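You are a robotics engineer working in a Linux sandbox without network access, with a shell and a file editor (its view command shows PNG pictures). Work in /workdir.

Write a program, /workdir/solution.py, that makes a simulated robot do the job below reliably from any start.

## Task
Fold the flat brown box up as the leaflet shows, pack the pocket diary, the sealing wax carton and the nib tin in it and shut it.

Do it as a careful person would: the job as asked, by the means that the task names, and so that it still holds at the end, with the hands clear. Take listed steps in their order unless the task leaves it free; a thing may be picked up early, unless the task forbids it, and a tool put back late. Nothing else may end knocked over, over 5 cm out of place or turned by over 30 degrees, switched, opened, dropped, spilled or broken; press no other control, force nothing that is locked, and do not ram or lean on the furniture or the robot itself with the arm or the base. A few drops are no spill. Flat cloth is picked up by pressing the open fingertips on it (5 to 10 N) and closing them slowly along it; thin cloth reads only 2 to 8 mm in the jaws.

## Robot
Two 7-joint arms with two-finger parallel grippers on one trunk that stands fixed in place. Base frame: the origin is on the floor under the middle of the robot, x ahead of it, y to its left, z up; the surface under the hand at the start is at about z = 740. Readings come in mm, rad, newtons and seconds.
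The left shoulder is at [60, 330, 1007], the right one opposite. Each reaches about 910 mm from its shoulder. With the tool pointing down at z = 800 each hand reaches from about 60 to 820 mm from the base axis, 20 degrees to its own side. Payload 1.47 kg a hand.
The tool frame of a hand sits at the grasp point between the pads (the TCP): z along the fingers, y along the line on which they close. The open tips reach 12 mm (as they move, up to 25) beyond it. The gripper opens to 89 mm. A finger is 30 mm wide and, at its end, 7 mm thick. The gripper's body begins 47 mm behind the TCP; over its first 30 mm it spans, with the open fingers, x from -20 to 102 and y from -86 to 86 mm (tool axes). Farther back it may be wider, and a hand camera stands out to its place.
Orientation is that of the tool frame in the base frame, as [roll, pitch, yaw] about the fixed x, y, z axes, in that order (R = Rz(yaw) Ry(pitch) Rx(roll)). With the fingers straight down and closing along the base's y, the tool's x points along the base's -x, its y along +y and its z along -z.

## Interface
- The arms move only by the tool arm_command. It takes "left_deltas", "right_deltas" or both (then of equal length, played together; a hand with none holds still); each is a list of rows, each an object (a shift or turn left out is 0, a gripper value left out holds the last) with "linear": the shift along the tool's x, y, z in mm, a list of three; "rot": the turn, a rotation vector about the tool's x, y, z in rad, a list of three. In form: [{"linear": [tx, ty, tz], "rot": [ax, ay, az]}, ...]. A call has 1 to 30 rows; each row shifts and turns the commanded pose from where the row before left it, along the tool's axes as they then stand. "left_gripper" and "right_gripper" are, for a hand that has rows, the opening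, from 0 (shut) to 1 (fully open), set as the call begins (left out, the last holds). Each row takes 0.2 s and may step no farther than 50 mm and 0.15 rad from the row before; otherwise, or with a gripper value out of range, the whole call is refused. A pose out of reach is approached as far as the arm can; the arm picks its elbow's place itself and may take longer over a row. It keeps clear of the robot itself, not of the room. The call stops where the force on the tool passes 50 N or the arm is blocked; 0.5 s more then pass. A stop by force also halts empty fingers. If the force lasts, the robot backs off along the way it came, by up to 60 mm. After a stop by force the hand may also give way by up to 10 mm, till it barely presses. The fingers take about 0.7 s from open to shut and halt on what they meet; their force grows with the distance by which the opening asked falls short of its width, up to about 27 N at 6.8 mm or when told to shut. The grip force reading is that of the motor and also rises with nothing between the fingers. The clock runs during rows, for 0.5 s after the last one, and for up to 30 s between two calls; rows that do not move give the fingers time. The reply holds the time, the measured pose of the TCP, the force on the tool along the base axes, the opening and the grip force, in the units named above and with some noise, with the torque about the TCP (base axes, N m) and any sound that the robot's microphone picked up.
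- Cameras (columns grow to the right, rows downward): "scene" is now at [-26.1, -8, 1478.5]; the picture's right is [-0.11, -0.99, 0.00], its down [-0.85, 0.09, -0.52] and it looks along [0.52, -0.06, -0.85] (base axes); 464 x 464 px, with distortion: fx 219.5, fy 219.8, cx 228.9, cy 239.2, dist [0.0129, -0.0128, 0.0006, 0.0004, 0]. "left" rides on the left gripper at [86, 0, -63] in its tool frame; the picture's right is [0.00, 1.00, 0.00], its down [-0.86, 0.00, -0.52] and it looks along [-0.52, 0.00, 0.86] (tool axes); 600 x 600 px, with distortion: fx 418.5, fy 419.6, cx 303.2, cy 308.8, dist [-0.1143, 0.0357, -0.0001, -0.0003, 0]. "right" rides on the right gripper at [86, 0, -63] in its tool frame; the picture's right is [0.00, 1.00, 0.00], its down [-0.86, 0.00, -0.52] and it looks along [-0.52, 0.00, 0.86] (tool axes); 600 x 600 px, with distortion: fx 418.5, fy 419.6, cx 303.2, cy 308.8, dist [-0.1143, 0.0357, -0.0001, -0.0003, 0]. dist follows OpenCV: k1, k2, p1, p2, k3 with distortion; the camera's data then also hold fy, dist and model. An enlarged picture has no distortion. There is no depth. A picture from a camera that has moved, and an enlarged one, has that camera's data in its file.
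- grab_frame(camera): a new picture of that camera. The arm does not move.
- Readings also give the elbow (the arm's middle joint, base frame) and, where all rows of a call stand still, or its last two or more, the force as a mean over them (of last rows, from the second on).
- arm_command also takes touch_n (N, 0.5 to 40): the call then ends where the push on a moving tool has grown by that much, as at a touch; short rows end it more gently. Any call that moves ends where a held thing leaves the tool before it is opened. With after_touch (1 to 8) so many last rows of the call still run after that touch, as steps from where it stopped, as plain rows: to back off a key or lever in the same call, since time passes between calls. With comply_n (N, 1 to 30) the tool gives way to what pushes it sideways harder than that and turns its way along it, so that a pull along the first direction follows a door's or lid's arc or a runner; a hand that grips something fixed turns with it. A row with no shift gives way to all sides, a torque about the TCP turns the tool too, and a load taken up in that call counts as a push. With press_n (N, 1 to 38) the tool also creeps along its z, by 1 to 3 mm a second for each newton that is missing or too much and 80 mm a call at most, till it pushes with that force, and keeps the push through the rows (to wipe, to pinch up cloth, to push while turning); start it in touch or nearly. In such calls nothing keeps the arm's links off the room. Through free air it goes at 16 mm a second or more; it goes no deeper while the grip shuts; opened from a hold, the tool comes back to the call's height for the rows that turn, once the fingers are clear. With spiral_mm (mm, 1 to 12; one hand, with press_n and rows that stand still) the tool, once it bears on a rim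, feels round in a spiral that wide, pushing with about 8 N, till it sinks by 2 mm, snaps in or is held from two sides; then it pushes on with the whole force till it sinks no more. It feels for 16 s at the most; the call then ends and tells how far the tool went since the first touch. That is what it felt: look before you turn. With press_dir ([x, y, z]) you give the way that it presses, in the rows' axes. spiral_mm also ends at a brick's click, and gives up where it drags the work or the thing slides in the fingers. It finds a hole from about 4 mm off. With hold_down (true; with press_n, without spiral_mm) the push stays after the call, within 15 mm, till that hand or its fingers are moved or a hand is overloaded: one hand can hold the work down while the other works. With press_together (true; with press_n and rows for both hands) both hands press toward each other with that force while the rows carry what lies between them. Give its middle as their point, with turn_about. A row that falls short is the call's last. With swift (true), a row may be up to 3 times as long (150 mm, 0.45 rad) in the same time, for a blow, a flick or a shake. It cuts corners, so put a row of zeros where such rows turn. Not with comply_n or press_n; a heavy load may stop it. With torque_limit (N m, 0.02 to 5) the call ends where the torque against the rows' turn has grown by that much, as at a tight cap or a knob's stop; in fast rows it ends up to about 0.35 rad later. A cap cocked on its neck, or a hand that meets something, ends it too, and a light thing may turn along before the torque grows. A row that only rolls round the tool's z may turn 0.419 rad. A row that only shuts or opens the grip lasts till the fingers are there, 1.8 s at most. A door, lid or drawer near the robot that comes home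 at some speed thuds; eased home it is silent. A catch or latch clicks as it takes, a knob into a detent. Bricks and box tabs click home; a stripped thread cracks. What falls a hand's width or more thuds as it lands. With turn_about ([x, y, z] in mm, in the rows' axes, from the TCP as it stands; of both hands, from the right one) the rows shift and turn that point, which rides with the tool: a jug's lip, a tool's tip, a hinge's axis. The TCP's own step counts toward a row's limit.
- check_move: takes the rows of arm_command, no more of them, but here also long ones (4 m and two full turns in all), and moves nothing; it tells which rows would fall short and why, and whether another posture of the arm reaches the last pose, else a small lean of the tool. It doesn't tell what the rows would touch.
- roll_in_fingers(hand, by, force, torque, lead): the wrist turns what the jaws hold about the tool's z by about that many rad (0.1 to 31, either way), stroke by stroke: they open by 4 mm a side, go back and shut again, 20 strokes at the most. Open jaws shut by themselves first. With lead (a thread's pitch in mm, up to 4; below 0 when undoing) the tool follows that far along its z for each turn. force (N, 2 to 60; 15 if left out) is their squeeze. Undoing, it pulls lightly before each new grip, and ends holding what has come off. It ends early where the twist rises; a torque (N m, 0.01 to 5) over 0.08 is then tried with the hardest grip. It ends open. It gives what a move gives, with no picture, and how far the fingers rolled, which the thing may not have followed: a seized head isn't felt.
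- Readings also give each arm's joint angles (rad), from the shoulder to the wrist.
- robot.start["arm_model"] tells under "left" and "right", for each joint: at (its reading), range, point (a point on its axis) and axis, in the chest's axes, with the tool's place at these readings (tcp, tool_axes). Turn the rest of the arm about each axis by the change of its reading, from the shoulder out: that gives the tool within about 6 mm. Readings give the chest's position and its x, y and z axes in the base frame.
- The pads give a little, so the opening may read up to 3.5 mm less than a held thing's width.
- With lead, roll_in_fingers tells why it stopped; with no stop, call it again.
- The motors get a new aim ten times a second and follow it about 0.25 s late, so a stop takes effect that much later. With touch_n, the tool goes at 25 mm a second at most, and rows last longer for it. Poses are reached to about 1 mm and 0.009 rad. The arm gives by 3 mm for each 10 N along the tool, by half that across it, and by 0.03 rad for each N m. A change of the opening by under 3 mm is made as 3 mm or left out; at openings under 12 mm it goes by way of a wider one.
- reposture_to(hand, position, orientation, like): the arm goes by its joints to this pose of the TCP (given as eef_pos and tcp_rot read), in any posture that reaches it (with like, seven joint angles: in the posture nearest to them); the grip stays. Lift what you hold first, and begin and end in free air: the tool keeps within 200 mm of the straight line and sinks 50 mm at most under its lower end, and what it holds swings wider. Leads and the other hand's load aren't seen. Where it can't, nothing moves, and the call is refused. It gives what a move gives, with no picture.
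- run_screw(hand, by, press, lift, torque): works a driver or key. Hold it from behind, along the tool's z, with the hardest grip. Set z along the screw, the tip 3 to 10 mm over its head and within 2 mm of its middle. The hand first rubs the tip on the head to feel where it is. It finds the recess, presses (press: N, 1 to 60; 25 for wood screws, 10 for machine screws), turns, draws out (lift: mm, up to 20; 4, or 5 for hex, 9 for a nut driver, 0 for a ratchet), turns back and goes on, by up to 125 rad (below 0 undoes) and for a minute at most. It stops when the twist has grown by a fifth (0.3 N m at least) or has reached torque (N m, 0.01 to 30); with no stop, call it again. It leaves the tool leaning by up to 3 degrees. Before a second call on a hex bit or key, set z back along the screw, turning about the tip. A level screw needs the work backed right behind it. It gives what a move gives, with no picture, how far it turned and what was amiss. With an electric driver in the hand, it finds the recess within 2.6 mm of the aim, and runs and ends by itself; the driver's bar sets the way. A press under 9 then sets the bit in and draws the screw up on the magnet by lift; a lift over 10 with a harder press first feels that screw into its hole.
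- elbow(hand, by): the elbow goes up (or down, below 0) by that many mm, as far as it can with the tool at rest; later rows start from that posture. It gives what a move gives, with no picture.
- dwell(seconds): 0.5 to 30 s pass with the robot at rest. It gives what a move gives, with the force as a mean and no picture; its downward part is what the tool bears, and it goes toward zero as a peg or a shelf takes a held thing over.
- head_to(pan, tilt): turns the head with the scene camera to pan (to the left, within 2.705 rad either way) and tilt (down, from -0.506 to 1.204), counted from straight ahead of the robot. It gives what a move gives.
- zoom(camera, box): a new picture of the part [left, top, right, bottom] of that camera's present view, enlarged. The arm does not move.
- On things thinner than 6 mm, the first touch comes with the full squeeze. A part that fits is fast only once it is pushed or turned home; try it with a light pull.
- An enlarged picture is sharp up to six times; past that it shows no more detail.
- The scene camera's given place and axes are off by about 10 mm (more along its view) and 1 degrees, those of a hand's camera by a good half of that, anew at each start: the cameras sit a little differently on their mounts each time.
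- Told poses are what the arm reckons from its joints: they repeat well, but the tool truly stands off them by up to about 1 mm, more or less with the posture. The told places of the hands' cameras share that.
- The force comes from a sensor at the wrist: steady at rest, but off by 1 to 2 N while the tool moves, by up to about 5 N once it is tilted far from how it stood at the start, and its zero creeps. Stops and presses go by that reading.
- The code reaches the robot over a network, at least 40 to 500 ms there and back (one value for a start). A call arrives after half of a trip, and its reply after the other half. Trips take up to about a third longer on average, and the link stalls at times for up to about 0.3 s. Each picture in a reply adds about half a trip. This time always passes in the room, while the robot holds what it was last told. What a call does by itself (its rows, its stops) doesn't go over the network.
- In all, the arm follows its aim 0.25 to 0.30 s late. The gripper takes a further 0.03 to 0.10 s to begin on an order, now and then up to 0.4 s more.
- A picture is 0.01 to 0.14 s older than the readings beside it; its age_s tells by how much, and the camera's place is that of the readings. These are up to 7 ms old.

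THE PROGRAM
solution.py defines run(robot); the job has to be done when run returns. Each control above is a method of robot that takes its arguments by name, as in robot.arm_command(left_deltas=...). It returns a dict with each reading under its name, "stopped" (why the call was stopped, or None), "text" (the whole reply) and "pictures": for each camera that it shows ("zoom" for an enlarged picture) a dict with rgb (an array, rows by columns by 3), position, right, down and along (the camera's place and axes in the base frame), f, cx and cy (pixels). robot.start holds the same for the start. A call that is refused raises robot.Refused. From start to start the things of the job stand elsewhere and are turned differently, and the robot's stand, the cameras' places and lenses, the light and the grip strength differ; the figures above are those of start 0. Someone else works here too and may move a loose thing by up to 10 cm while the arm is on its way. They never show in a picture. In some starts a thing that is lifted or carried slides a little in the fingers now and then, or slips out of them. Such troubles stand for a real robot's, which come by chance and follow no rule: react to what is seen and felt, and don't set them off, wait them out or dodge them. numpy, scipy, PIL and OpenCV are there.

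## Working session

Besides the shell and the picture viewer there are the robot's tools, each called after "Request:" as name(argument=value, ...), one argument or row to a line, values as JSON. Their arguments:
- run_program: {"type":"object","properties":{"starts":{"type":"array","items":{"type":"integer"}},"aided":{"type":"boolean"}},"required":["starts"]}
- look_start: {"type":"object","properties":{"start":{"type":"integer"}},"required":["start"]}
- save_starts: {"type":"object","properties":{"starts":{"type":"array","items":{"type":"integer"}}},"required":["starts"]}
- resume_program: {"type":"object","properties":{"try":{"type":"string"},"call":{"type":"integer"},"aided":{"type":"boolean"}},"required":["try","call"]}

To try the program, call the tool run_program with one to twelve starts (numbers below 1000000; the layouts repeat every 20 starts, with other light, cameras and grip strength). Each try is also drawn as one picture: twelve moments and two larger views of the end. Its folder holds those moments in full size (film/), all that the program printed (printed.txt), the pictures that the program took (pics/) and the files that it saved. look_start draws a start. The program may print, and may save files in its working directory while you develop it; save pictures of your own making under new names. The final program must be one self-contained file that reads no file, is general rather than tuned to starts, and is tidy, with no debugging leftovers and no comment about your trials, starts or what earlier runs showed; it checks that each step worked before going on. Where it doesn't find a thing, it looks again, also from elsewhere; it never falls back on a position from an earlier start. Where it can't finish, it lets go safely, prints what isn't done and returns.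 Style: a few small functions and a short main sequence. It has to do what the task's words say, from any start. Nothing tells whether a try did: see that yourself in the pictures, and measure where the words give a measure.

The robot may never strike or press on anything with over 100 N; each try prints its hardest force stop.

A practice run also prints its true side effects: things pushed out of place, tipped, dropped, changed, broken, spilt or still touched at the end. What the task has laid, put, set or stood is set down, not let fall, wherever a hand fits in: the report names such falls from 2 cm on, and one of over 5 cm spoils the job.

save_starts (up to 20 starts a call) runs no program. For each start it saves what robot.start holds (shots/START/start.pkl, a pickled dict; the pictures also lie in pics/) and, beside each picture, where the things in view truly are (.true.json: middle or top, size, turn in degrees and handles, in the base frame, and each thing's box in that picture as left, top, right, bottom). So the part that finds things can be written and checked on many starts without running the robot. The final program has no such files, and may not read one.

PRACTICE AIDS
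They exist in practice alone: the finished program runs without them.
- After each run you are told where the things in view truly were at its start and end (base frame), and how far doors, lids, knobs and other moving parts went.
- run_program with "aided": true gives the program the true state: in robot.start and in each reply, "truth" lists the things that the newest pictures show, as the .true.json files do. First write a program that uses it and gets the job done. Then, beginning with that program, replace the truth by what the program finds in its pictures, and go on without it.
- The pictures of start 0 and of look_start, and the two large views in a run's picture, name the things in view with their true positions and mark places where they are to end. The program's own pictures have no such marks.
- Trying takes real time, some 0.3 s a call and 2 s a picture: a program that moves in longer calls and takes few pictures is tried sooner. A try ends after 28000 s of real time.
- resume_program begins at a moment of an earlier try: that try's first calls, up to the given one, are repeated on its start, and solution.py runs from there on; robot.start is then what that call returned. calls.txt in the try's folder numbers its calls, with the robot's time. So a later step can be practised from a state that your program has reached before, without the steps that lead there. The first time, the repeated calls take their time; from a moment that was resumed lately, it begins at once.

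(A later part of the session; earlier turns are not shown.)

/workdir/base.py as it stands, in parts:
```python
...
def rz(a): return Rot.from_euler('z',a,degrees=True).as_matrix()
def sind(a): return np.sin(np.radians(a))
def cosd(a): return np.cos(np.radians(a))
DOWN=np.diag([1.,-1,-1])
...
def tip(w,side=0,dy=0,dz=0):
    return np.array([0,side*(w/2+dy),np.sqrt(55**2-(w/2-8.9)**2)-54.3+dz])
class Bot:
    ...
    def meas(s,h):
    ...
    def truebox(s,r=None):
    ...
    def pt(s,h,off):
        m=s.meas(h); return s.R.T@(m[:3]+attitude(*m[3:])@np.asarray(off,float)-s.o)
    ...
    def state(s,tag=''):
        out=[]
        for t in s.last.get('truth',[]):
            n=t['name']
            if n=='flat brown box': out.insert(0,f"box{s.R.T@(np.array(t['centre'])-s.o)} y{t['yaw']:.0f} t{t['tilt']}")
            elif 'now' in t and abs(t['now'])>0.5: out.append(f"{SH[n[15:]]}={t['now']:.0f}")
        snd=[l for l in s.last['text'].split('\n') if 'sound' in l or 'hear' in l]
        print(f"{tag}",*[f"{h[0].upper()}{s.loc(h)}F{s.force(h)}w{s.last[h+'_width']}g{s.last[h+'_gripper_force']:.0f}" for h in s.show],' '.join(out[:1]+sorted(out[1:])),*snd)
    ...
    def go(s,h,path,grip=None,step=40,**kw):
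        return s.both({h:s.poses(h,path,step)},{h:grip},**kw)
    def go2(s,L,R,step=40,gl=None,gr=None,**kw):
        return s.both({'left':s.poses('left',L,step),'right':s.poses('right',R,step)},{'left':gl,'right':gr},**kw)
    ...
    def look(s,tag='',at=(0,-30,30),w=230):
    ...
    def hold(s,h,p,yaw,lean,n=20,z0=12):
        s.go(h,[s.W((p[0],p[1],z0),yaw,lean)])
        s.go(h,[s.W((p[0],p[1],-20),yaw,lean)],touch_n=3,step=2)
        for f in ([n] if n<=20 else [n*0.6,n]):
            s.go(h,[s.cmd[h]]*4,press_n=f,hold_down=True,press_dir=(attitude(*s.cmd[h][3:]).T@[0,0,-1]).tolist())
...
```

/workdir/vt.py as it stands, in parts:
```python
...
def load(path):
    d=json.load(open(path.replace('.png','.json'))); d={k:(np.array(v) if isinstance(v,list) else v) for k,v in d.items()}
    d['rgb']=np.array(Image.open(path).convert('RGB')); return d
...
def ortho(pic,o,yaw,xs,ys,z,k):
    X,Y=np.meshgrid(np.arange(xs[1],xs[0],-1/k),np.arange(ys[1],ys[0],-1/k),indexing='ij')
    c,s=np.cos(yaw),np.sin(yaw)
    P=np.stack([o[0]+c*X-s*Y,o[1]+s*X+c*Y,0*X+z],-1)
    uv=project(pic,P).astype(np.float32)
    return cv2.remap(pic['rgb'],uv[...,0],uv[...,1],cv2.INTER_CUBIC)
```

View /workdir/pics/leaf_r.png

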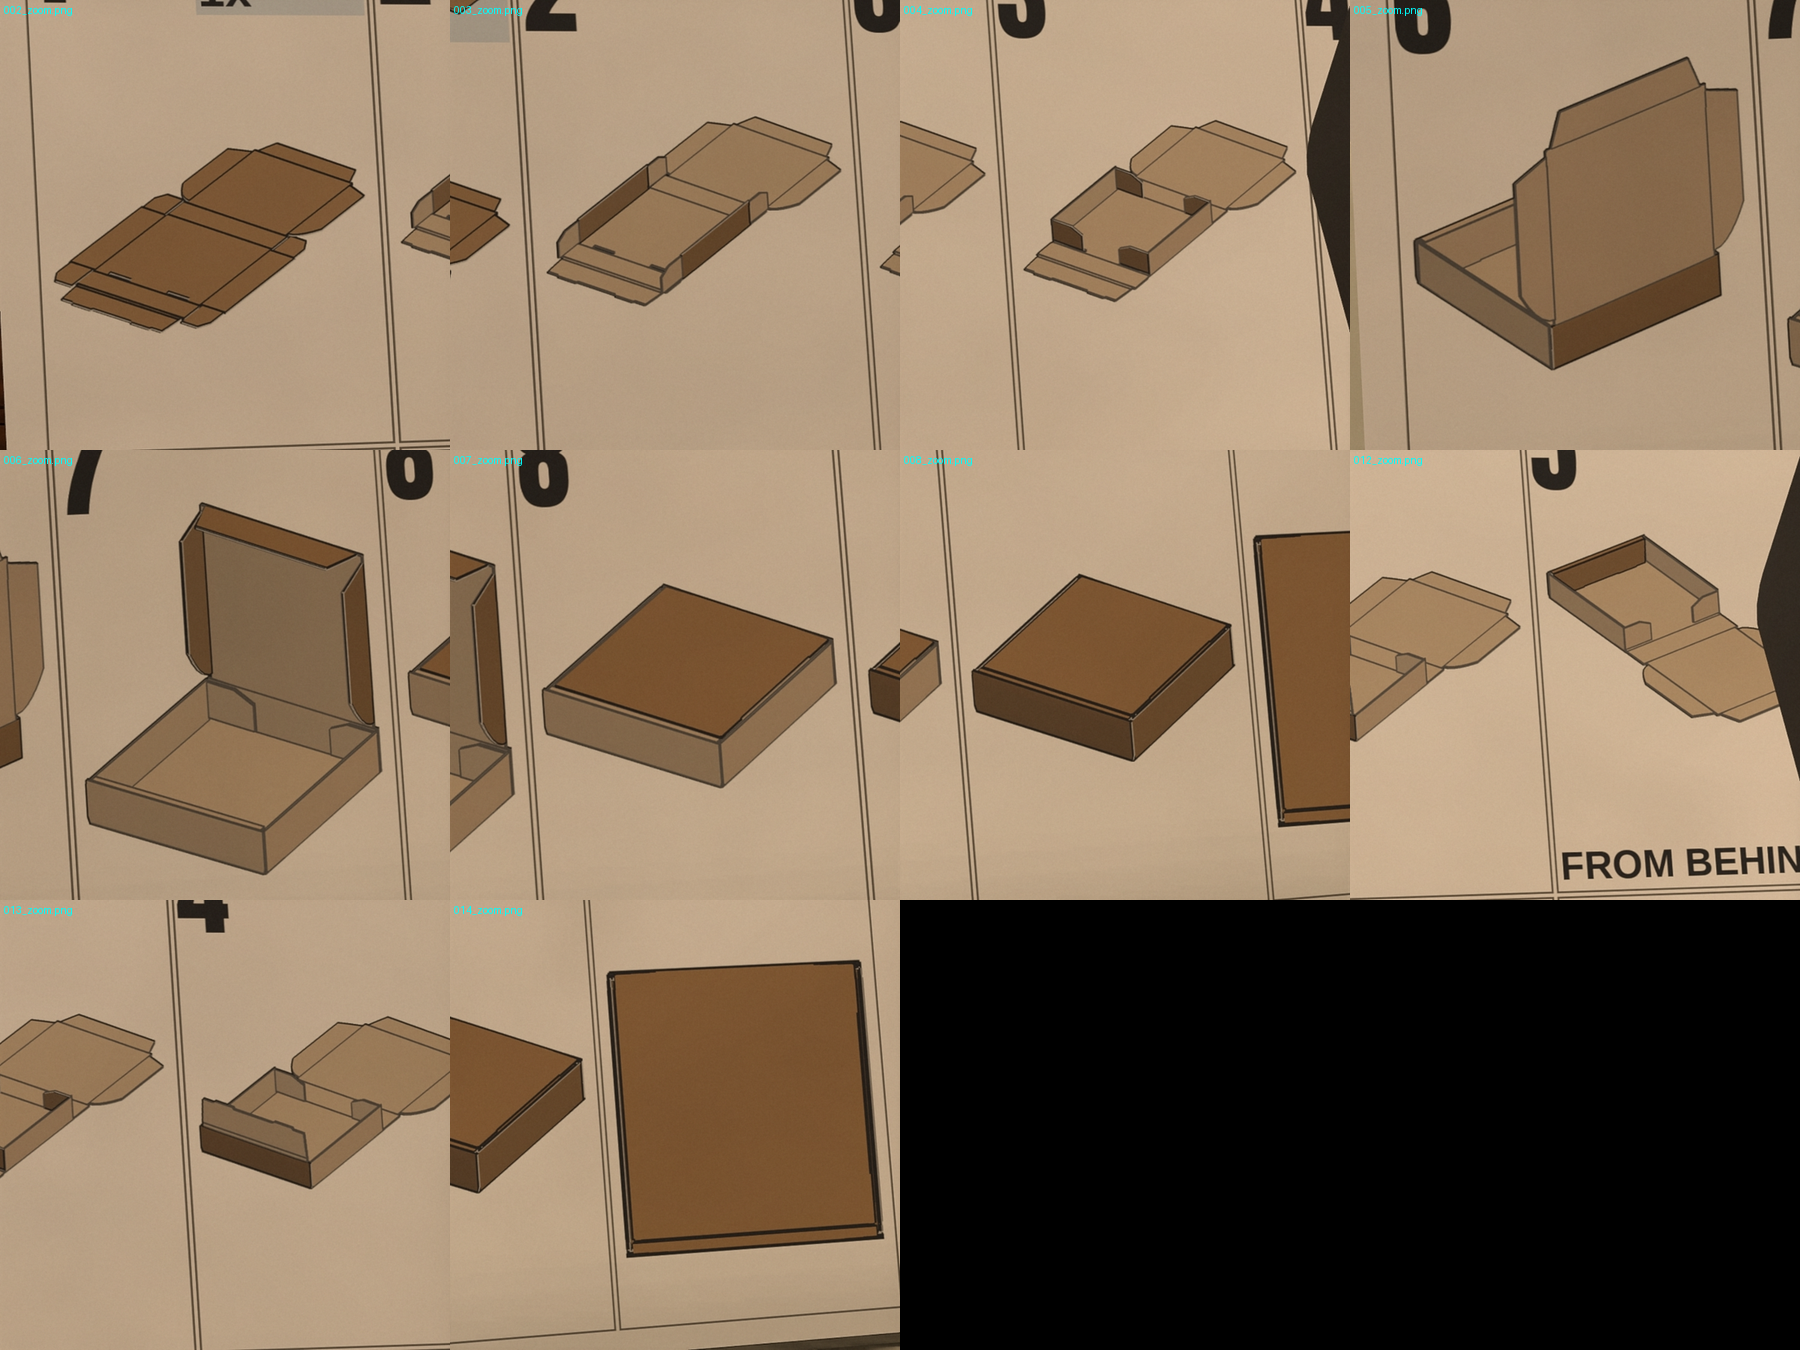

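View /workdir/pics/grip.png

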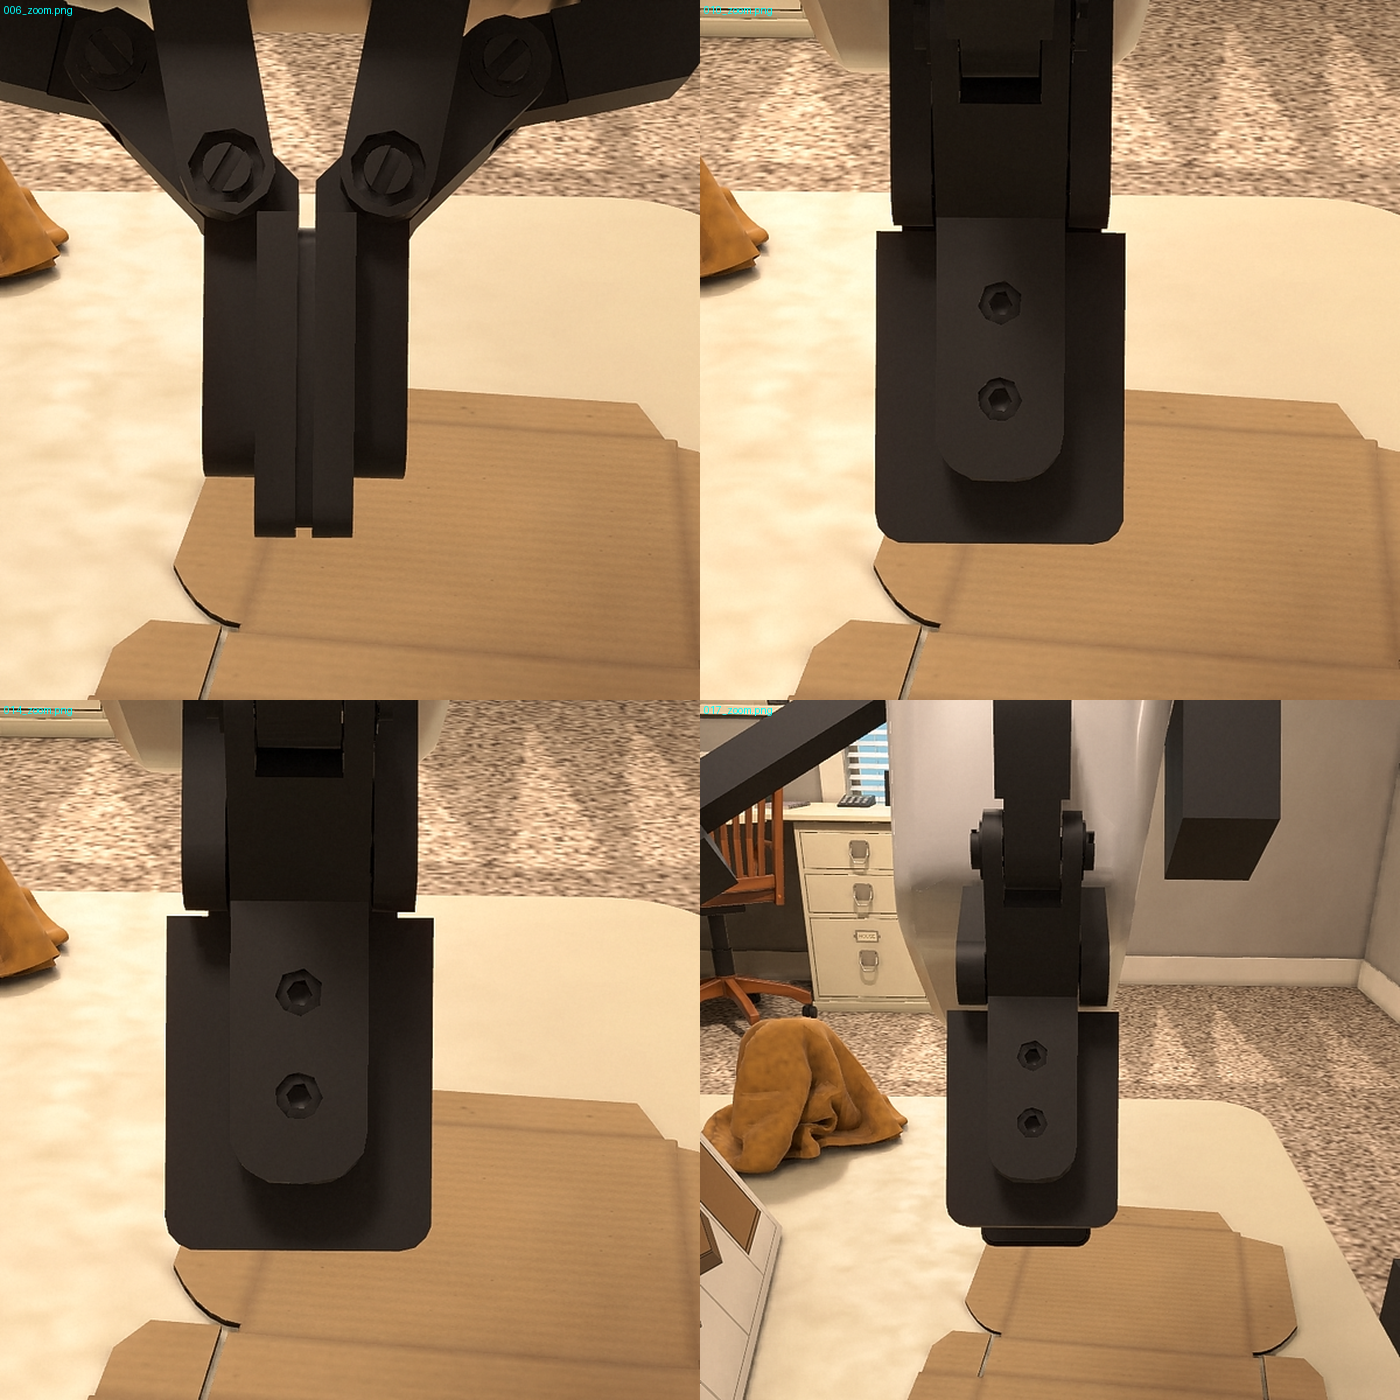

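View /workdir/pics/scenes0.png

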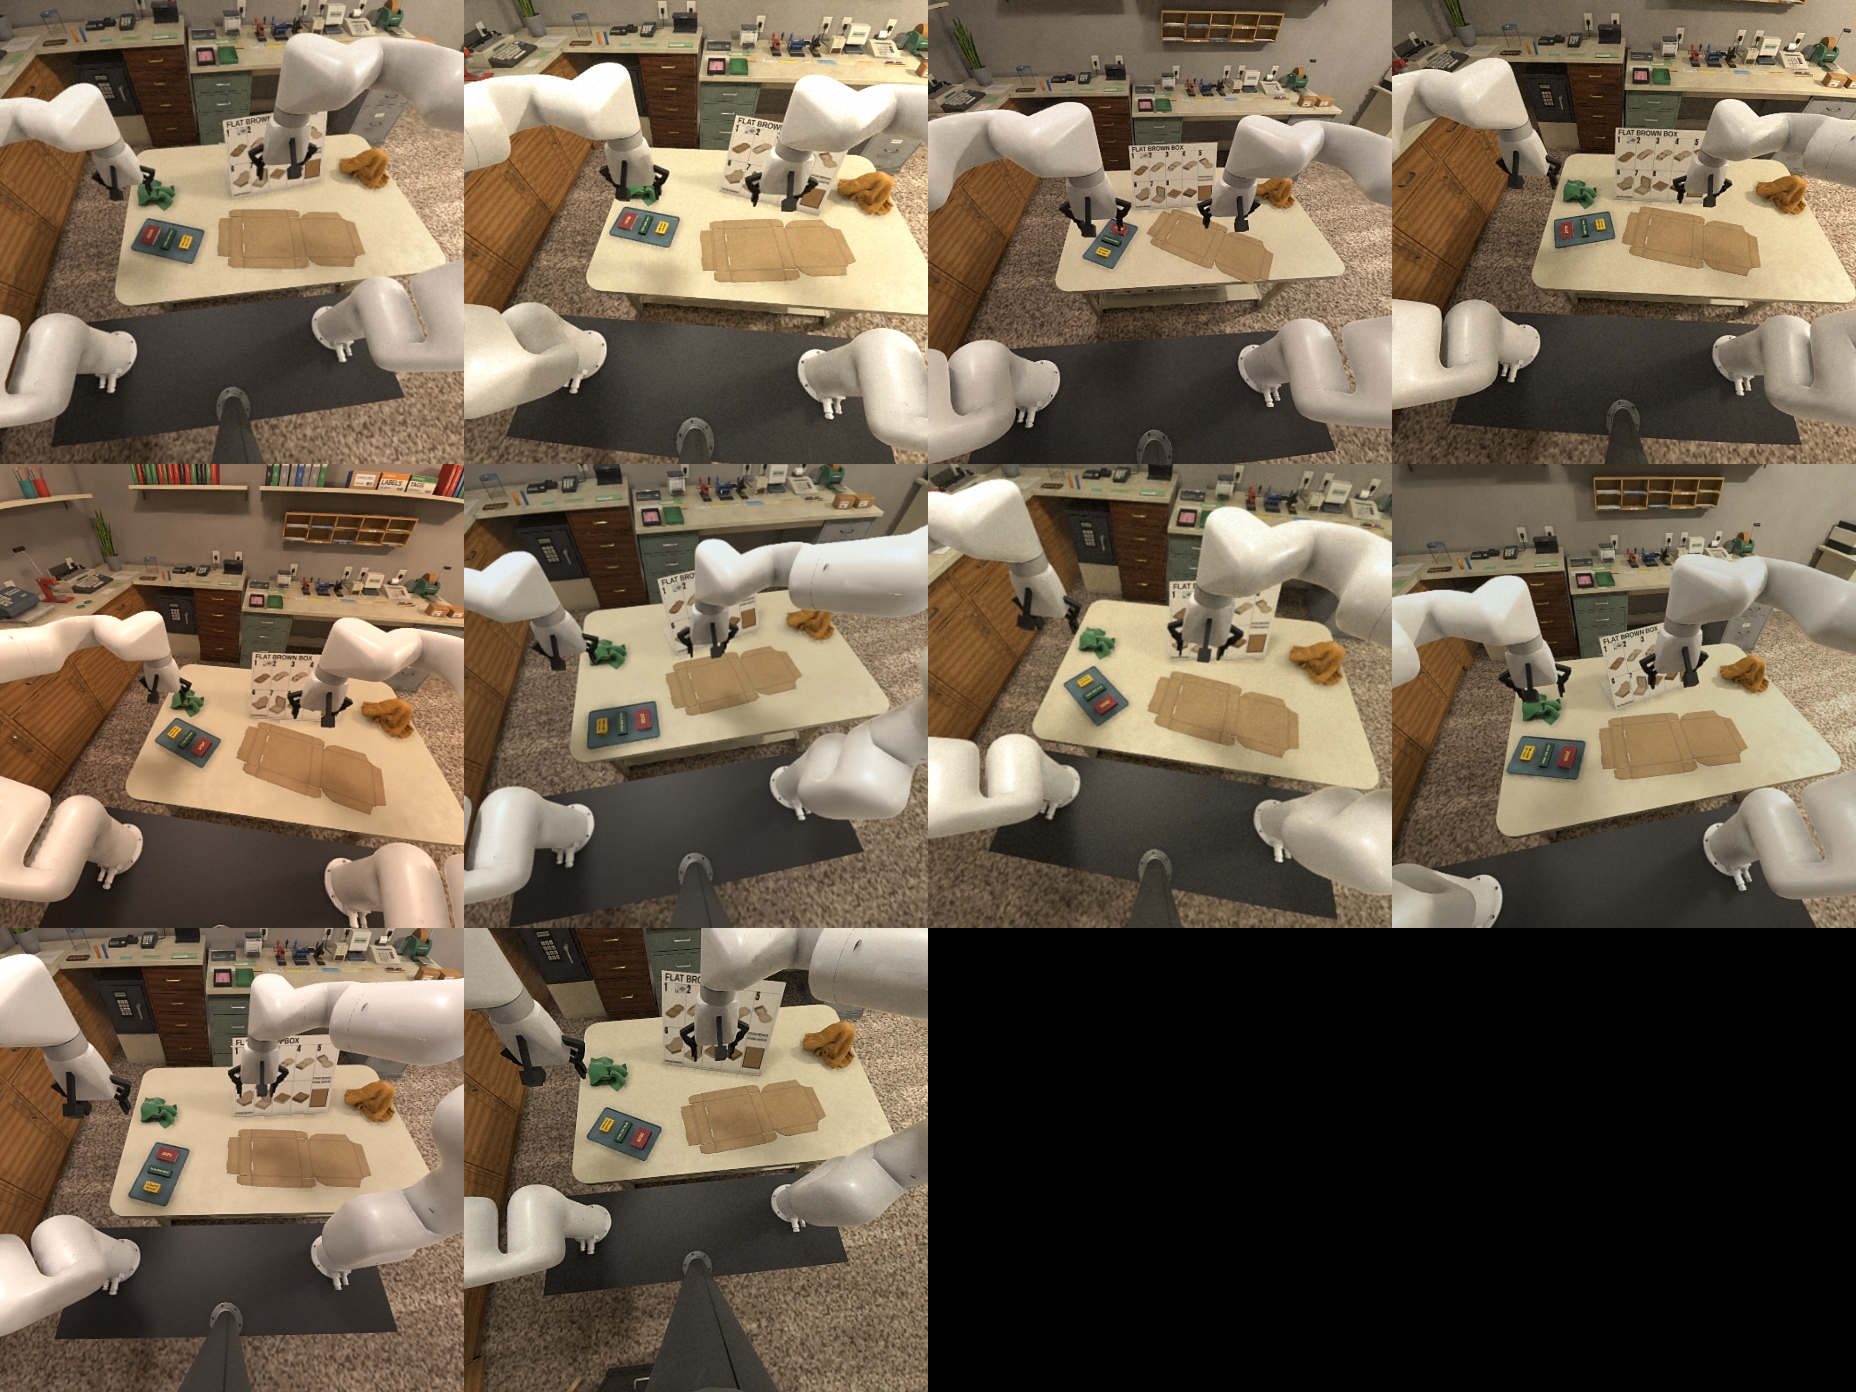

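```bash
cd /workdir && cat vt.py && python3 - <<'E'
import json,glob,numpy as np
names=set()
for s in range(20):
    T={}
    for f in glob.glob(f'shots/{s}/pics/*.true.json'):
        d=json.load(open(f))
        for t in (d if isinstance(d,list) else d.get('things',d)): T[t['name']]=t
    names|=set(T)
    b=T['flat brown box']; c=np.array(b['centre'][:2]); y=b['yaw']%360-180
    R=np.array([[np.cos(np.radians(y)),-np.sin(np.radians(y))],[np.sin(np.radians(y)),np.cos(np.radians(y))]])
    tr=T['order tray']
    a=np.radians(tr['yaw']); A=np.array([[np.cos(a),-np.sin(a)],[np.sin(a),np.cos(a)]])
    cs=[R.T@(np.array(tr['centre'][:2])+A@[i*75,j*125]-c) for i in(-1,1) for j in(-1,1)]
    print(s,c,y,'Ldist',round(np.hypot(*(c-[60,330]))),'Rdist',round(np.hypot(*(c-[60,-330]))),'tray minY',round(min(p[1] for p in cs)),'trayX',round(min(p[0] for p in cs)),round(max(p[0] for p in cs)))
print([n for n in names if not n.startswith('flat')])
E
python3 -c "import mujoco" ; nproc; free -g | head -2
```

```text
import numpy as np, cv2, json
from PIL import Image
def load(path):
    d=json.load(open(path.replace('.png','.json'))); d={k:(np.array(v) if isinstance(v,list) else v) for k,v in d.items()}
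    d['rgb']=np.array(Image.open(path).convert('RGB')); return d
def project(pic,P):
    d=np.asarray(P,float)-pic['position']
    z=d@pic['along']; x=d@pic['right']/z; y=d@pic['down']/z
    k1,k2,p1,p2,k3=pic.get('dist',np.zeros(5))
    r=x*x+y*y; g=1+r*(k1+r*(k2+r*k3))
    u=x*g+2*p1*x*y+p2*(r+2*x*x); v=y*g+p1*(r+2*y*y)+2*p2*x*y
    return np.stack([pic['cx']+pic['f']*u,pic['cy']+pic.get('fy',pic['f'])*v],-1)
def ortho(pic,o,yaw,xs,ys,z,k):
    X,Y=np.meshgrid(np.arange(xs[1],xs[0],-1/k),np.arange(ys[1],ys[0],-1/k),indexing='ij')
    c,s=np.cos(yaw),np.sin(yaw)
    P=np.stack([o[0]+c*X-s*Y,o[1]+s*X+c*Y,0*X+z],-1)
    uv=project(pic,P).astype(np.float32)
    return cv2.remap(pic['rgb'],uv[...,0],uv[...,1],cv2.INTER_CUBIC)
0 [ 409. -195.] -7.0 Ldist 630 Rdist 374 tray minY 240 trayX -121 85
1 [ 455. -169.] 6.0 Ldist 636 Rdist 427 tray minY 264 trayX 7 221
2 [ 596. -212.] -32.0 Ldist 762 Rdist 549 tray minY 211 trayX -339 -75
2
               total        used        free      shared  buff/cache   available
Mem:               3           0           3           0           0           3Traceback (most recent call last):
  File "<stdin>", line 11, in <module>
KeyError: 'order tray'
```

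```bash
cd /workdir && python3 - <<'E'
import json,glob,numpy as np
from vt import *
ims=[]
for s in range(20):
    d=json.load(open(f'shots/{s}/pics/000_scene.true.json'))
    T={t['name']:t for t in (d if isinstance(d,list) else d.get('things',d))}
    b=T['flat brown box']; c=np.array(b['centre'][:2]); y=b['yaw']%360-180
    print(s,c,y,'Ldist',round(np.hypot(*(c-[60,330]))),'Rdist',round(np.hypot(*(c-[60,-330]))))
    pic=load(f'shots/{s}/pics/000_scene.png')
    im=ortho(pic,(0,0),0,(150,900),(-750,500),740,0.36).copy()
    for x in range(200,900,100): cv2.line(im,(0,int((900-x)*.36)),(8,int((900-x)*.36)),(255,0,0),1)
    for yy in range(-700,500,100): cv2.line(im,(int((500-yy)*.36),0),(int((500-yy)*.36),8 if yy else 20),(255,0,0),1)
    for r in (600,700): cv2.circle(im,(int((500-330)*.36),int((900-60)*.36)),int(r*.36),(0,0,255),1)
    cv2.putText(im,str(s),(5,265),0,0.7,(0,255,255),2)
    ims.append(im[:270,:450])
Image.fromarray(np.vstack([np.hstack(ims[i:i+4]) for i in range(0,20,4)])).save('pics/layouts.png')
E
```

```text
0 [ 409. -195.] -7.0 Ldist 630 Rdist 374
1 [ 455. -169.] 6.0 Ldist 636 Rdist 427
2 [ 596. -212.] -32.0 Ldist 762 Rdist 549
3 [ 510. -171.] -11.0 Ldist 673 Rdist 477
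4 [ 446. -184.] -13.0 Ldist 643 Rdist 413
5 [ 506. -189.] 5.0 Ldist 684 Rdist 468
6 [427. -91.] -8.0 Ldist 559 Rdist 438
7 [ 433. -216.] -3.0 Ldist 661 Rdist 390
8 [ 434. -201.] -4.0 Ldist 649 Rdist 396
9 [ 412. -192.] 5.0 Ldist 630 Rdist 378
10 [ 523. -108.] -11.0 Ldist 637 Rdist 513
11 [ 410. -162.] 10.0 Ldist 604 Rdist 388
12 [509. -94.] 20.0 Ldist 618 Rdist 507
13 [ 429. -217.] -14.0 Ldist 660 Rdist 386
14 [ 449. -158.] -31.0 Ldist 624 Rdist 425
15 [ 504. -261.] -4.0 Ldist 739 Rdist 449
16 [ 413. -134.] -24.0 Ldist 583 Rdist 404
17 [ 551. -149.] -16.0 Ldist 686 Rdist 523
18 [ 585. -264.] 13.0 Ldist 793 Rdist 529
19 [ 420. -126.] -3.0 Ldist 581 Rdist 414
```

View /workdir/pics/layouts.png

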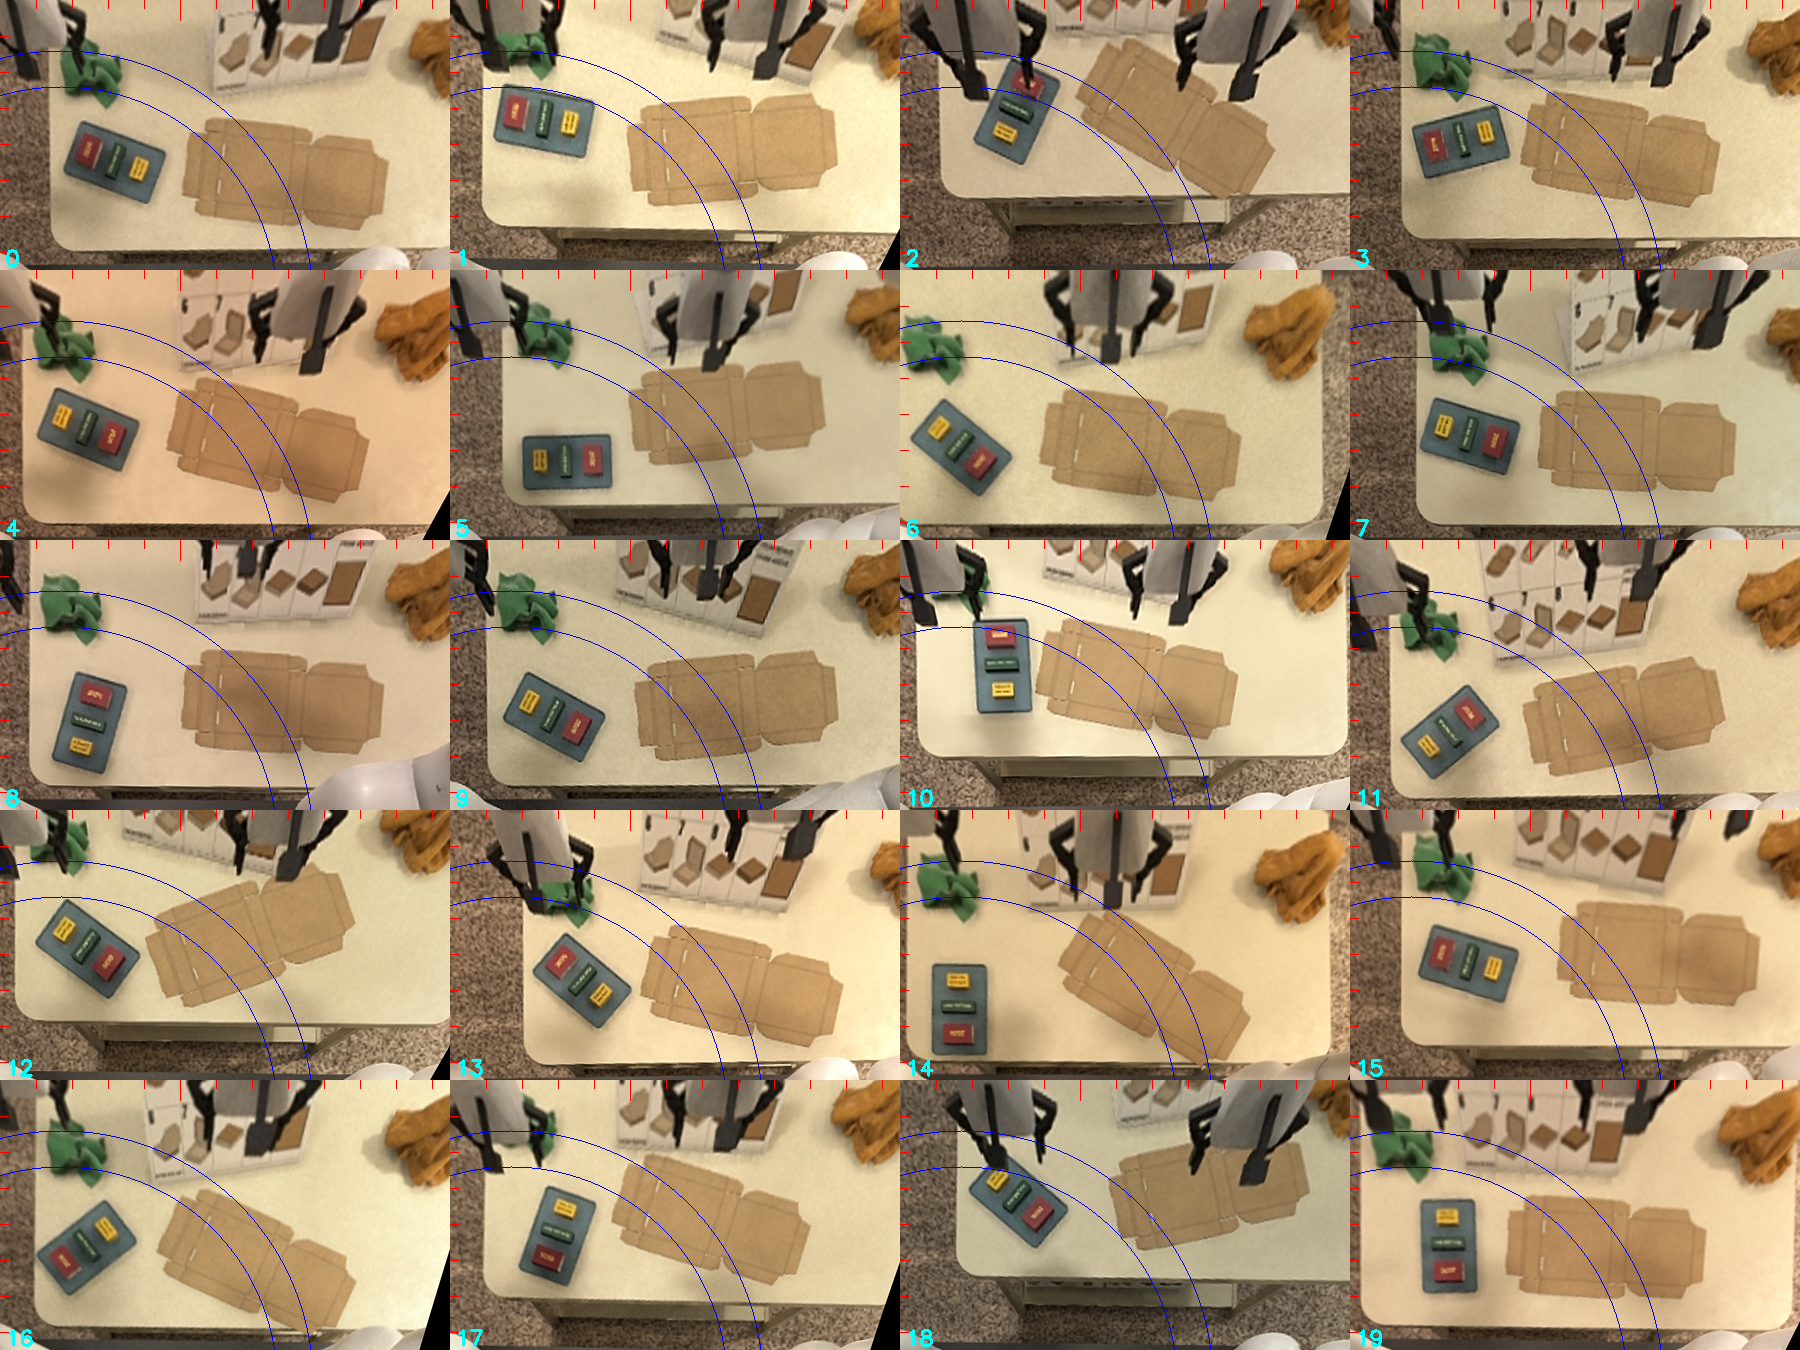

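```bash
cd /workdir && cat > body.py <<'E'
def side(b,s,h,k,yaw,kyaw):
    W=b.W; w=45; Y=0; lean=(6*s,0)
    sd=int(np.sign(s*(rz(yaw)@DOWN)[0,1])); off=tip(w,sd)
    P=lambda x,z:W((s*x,Y,z),yaw,lean,off)
    b.go2(*([[W((-s*15,0,90),kyaw,(-25*s,0))],[P(146,90)]][::s]),**{'gl' if k=='left' else 'gr':0,'gl' if h=='left' else 'gr':w/88.8})
    b.hold(k,(-s*15,0),kyaw,(-25*s,0),28); b.look('hold')
    for rnd in (0,1):
        b.go(h,[P(150,10)])
        b.go(h,[P(150,-10)],touch_n=2,step=2); z0=b.pt(h,off)[2]
        b.go(h,[P(110,z0)],touch_n=3,step=2); x0=s*b.pt(h,off)[0]; b.state(f'edge {x0:.1f} {z0:.1f}')
        if rnd==0:
            pre=18
            b.go(h,[P(x0-pre,z0)],step=6); b.state('push')
            for a in (10,20,30,40):
                b.go(h,[P(x0-44+(44-pre)*cosd(t),z0+(44-pre*0.5)*sind(t)+4*min(t/10,1)) for t in (a-5,a)]); b.state(f'a{a} {b.pt(h,off)}')
            b.go(h,[P(x0+5,z0+28),P(150,20)]); b.state('back')
        else:
            b.go(h,[P(x0-6,z0)],step=6); b.state('push')
            hx=x0-42
            for x,z in ((30,8),(22,15),(12,22),(2,26),(-10,28)):
                b.go(h,[P(hx+x,z0+z)],step=5); b.state(f'x{x} {b.pt(h,off)}')
            b.go(h,[P(hx+15,28),P(hx+15,90)]); b.look('back')
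    b.go(k,[W((-s*15,0,90),kyaw,(-25*s,0))])
def run(robot):
    b=Bot(robot); b.truebox(); W=b.W
    b.go2([W((-60,150,200),270)],[W((60,-150,200),0)])
    side(b,-1,'left','right',270,0)
E
cat base.py body.py > solution.py
```

```text
(no output)
```

Request:
run_program(
  starts=[0],
  aided=true,
)

```text
start 0: the program ran to its end; ended at 45 s after 28 calls; force stops 0; side effects: none; picture: runs/016_start0/film.png
truly, at the start (base frame, mm): flat brown box middle [409.0, -195.0, 741.0], turned 173.0 degrees; pocket diary middle [463.0, 251.0, 752.0], turned -21.0 degrees; flat brown box inside top [409.0, -197.0, 743.0], turned 173.0 degrees; sealing wax carton middle [436.0, 181.0, 752.0], turned -21.0 degrees; nib tin middle [411.0, 117.0, 752.0], turned -21.0 degrees; order tray middle [437.0, 184.0, 745.0], turned -21.0 degrees; green cloth middle [673.0, 250.0, 761.0], its own corners [[708.0, 166.0, 763.0], [581.0, 206.0, 743.0], [641.0, 226.0, 783.0], [766.0, 237.0, 741.0]], 30% lying open; flat brown box left side middle [522.0, -210.0, 741.0], turned to 0.0 degrees (shut 90.0, open 0.0); flat brown box front wall middle [424.0, -78.0, 741.0], turned to -0.0 degrees (shut 90.0, open 0.0); flat brown box right side middle [297.0, -181.0, 741.0], turned to 0.0 degrees (shut 90.0, open 0.0); flat brown box back wall middle [394.0, -313.0, 741.0], turned to -0.0 degrees (shut 90.0, open 0.0); flat brown box wall top middle [428.0, -53.0, 741.0], turned to 0.0 degrees (shut 90.0, open 0.0); flat brown box left front ear middle [537.0, -90.0, 741.0], turned to -0.0 degrees (shut 90.0, open 0.0); flat brown box inner wall middle [431.0, -29.0, 741.0], turned to 0.0 degrees (shut 90.0, open 0.0); flat brown box left back ear middle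 [506.0, -326.0, 741.0], turned to 0.0 degrees (shut 90.0, open 0.0); flat brown box right front ear middle [313.0, -62.0, 741.0], turned to -0.0 degrees (shut 90.0, open 0.0)
truly, at the end (base frame, mm): flat brown box middle [412.0, -195.0, 742.0], turned 173.0 degrees; pocket diary middle [463.0, 251.0, 752.0], turned -21.0 degrees; flat brown box inside top [412.0, -197.0, 743.0], turned 173.0 degrees; sealing wax carton middle [436.0, 181.0, 752.0], turned -21.0 degrees; nib tin middle [411.0, 117.0, 752.0], turned -21.0 degrees; flat brown box right side middle [300.0, -181.0, 742.0], turned to 0.8 degrees (shut 90.0, open 0.0); flat brown box back wall middle [397.0, -312.0, 741.0], turned to -0.0 degrees (shut 90.0, open 0.0); flat brown box front wall middle [426.0, -78.0, 742.0], turned to 0.0 degrees (shut 90.0, open 0.0); flat brown box right back ear middle [285.0, -298.0, 742.0], turned to 0.0 degrees (shut 90.0, open 0.0); flat brown box right front ear middle [315.0, -62.0, 742.0], turned to 0.0 degrees (shut 90.0, open 0.0); flat brown box wall top middle [430.0, -53.0, 742.0], turned to -0.0 degrees (shut 90.0, open 0.0); flat brown box inner wall middle [433.0, -29.0, 742.0], turned to -0.0 degrees (shut 90.0, open 0.0); flat brown box lid middle [383.0, -425.0, 741.0], turned to 0.0 degrees (shut 90.0, open 0.0); flat brown box right lid wing middle [280.0, -415.0, 742.0], turned to 0.0 degrees (shut 90.0, open 0.0); flat brown box left lid wing middle [486.0, -440.0, 742.0], turned to 0.0 degrees (shut 90.0, open 0.0); leaflet middle [736.0, -281.0, 873.0], turned -82.0 degrees
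truly, parts that move: flat brown box left side turns from 90 (shut) to 0 (open) degrees: 0 at the start, 0 to 0 on the way, 0 at the end; flat brown box front wall turns from 90 (shut) to 0 (open) degrees: -0 at the start, -0 to -0 on the way, 0 at the end; flat brown box right side turns from 90 (shut) to 0 (open) degrees: 0 at the start, 0 to 0.9 on the way, 0.8 at the end; flat brown box back wall turns from 90 (shut) to 0 (open) degrees: -0 at the start, -0 to -0 on the way, -0 at the end; flat brown box wall top turns from 90 (shut) to 0 (open) degrees: 0 at the start, 0 to 0 on the way, -0 at the end; flat brown box left front ear turns from 90 (shut) to 0 (open) degrees: -0 at the start, -0 to -0 on the way, 0 at the end; flat brown box inner wall turns from 90 (shut) to 0 (open) degrees: 0 at the start, 0 to 0 on the way, -0 at the end; flat brown box left back ear turns from 90 (shut) to 0 (open) degrees: 0 at the start, 0 to 0 on the way, 0 at the end
hold L[-125.     0.1   91.5]F[-0.1 -0.1 -0.1]w44.8g0 R[15.3  0.   8.5]F[-9.9 -5.  29.2]w0.0g21 box[1.  0.1 1. ] y173 t0
edge 147.6 0.7 L[-125.1   -0.2    2.2]F[-0.   0.3 -0.2]w44.8g0 R[15.7  0.3  8.5]F[-9.1 -4.7 28.8]w0.0g20 box[1.  0.1 1. ] y173 t0
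push L[-109.4    0.1    1.6]F[-3.7  1.   1. ]w45.2g2 R[16.7  0.4  8.3]F[-7.5 -4.4 28.2]w0.0g21 box[2.  0.3 1. ] y173 t0
a10 [-129.3    0.1   10.2] L[-106.8    0.1   11.5]F[-0.3 -0.3 -0.3]w44.8g0 R[16.9  0.6  8.3]F[-7.  -4.1 27.8]w0.0g21 box[2.  0.3 1. ] y173 t0 Sn=1
a20 [-127.8    0.7   16.7] L[-105.4    0.6   18.1]F[-0.2 -0.1  0.1]w44.8g0 R[17.   0.6  8.3]F[-6.9 -4.  27.4]w0.0g21 box[2.  0.3 1. ] y173 t0 Sn=1
a30 [-126.2    0.5   22. ] L[-103.7    0.5   23.4]F[-0.2 -0.3 -0.5]w44.8g0 R[17.   0.6  8.3]F[-6.7 -4.1 27.4]w0.0g21 box[2.  0.3 1. ] y173 t0 Sn=1
a40 [-123.4    0.7   27.1] L[-100.9    0.7   28.4]F[-0.1 -0.1  0. ]w44.8g0 R[17.1  0.6  8.3]F[-6.7 -3.9 27.2]w0.0g20 box[2.  0.3 1. ] y173 t0 Sn=1
back L[-128.3    0.8   20.9]F[ 0.  -0.3  0. ]w44.8g0 R[17.1  0.6  8.3]F[-6.6 -4.  27.3]w0.0g21 box[2.  0.3 1. ] y173 t0 Sn=1
edge 146.2 0.7 L[-123.7    0.7    2.1]F[ 0.1  0.1 -0.3]w44.8g0 R[17.2  0.5  8.3]F[-6.2 -3.8 27.1]w0.0g21 box[3.  0.4 1. ] y173 t0 Sn=1
push L[-118.    -0.7    1.8]F[-0.9  0.1  1.7]w44.8g0 R[17.2  0.5  8.3]F[-6.2 -3.7 27.1]w0.0g21 box[3.  0.4 1. ] y173 t0 Sn=1
x30 [-134.1    0.2    8.3] L[-111.6    0.2    9.7]F[-0.2 -0.2 -0.5]w44.8g0 R[17.3  0.5  8.3]F[-6.  -3.7 27. ]w0.0g21 box[3.  0.4 1. ] y173 t0 Sn=1
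x22 [-126.4   -0.2   14.9] L[-103.9   -0.3   16.2]F[0.1 0.1 0. ]w44.8g0 R[17.3  0.5  8.3]F[-6.  -3.6 26.9]w0.0g21 box[3.  0.4 1. ] y173 t0 Sn=1
x12 [-116.3   -0.2   22.9] L[-93.8  -0.2  24.2]F[-0.1 -0.  -0.4]w44.8g0 R[17.4  0.6  8.3]F[-5.9 -3.6 26.9]w0.0g21 box[3.  0.4 1. ] y173 t0 Sn=1
x2 [-105.8   -0.2   26.8] L[-83.3  -0.2  28.1]F[0.1 0.2 0.2]w44.8g0 R[17.4  0.6  8.3]F[-6.  -3.7 27.1]w0.0g20 box[3.  0.4 1. ] y173 t0 Sn=1
x-10 [-94.3  -0.1  28.6] L[-71.8  -0.1  29.9]F[-0.2  0.1 -0.4]w44.8g0 R[17.5  0.6  8.3]F[-5.8 -3.7 26.8]w0.0g21 box[3.  0.4 1. ] y173 t0 Sn=1
back L[-96.5   0.2  86.9]F[-0.6 -0.4 -0.5]w44.8g0 R[17.5  0.6  8.3]F[-5.6 -3.6 26.6]w0.0g21 box[3.  0.4 1. ] y173 t0 Sn=1
SHORT right [ -0.6  -0.4 -10.7   0.1  -0.3   0. ] [0.752, 0.278, -0.529, 2.094, 0.295, 1.237, 0.18] []
```

```bash
cd /workdir && cat > body.py <<'E'
def side(b,s,h,k,yaw,kyaw):
    W=b.W; w=45; Y=0; lean=(6*s,0)
    sd=int(np.sign(s*(rz(yaw)@DOWN)[0,1])); off=tip(w,sd)
    P=lambda x,z:W((s*x,Y,z),yaw,lean,off)
    b.go2(*([[W((-s*15,0,90),kyaw,(-25*s,0))],[P(146,90)]][::s]),**{'gl' if k=='left' else 'gr':0,'gl' if h=='left' else 'gr':w/88.8})
    b.hold(k,(-s*15,0),kyaw,(-25*s,0),28); b.look('hold')
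    for rnd in (0,1):
        b.go(h,[P(146,10)])
        b.go(h,[P(146,-10)],touch_n=2,step=2); z0=b.pt(h,off)[2]-0.3
        x0=134.5-3*rnd
        if rnd==0:
            pre=18
            b.go(h,[P(x0-pre,z0)],step=6); b.state('push')
            for a in (10,20,30,40):
                b.go(h,[P(x0-44+(44-pre)*cosd(t),z0+(44-pre*0.5)*sind(t)+4*min(t/10,1)) for t in (a-5,a)]); b.state(f'a{a} {b.pt(h,off)}')
            b.go(h,[P(x0+5,z0+28),P(146,20)]); b.state('back')
        else:
            b.go(h,[P(x0-8,z0)],step=6); b.state('push')
            hx=x0-44
            for x,z in ((30,8),(22,15),(12,22),(2,26),(-10,28)):
                b.go(h,[P(hx+x,z0+z)],step=5); b.state(f'x{x} {b.pt(h,off)}')
            b.go(h,[P(hx+15,28),P(hx+15,90)]); b.look('back')
    b.cmd[k]=b.meas(k); b.go(k,[W((-s*15,0,90),kyaw,(-25*s,0))])
def run(robot):
    b=Bot(robot); b.truebox(); W=b.W
    b.go2([W((-60,150,200),270)],[W((60,-150,200),0)])
    side(b,-1,'left','right',270,0)
E
cat base.py body.py > solution.py
```

```text
(no output)
```

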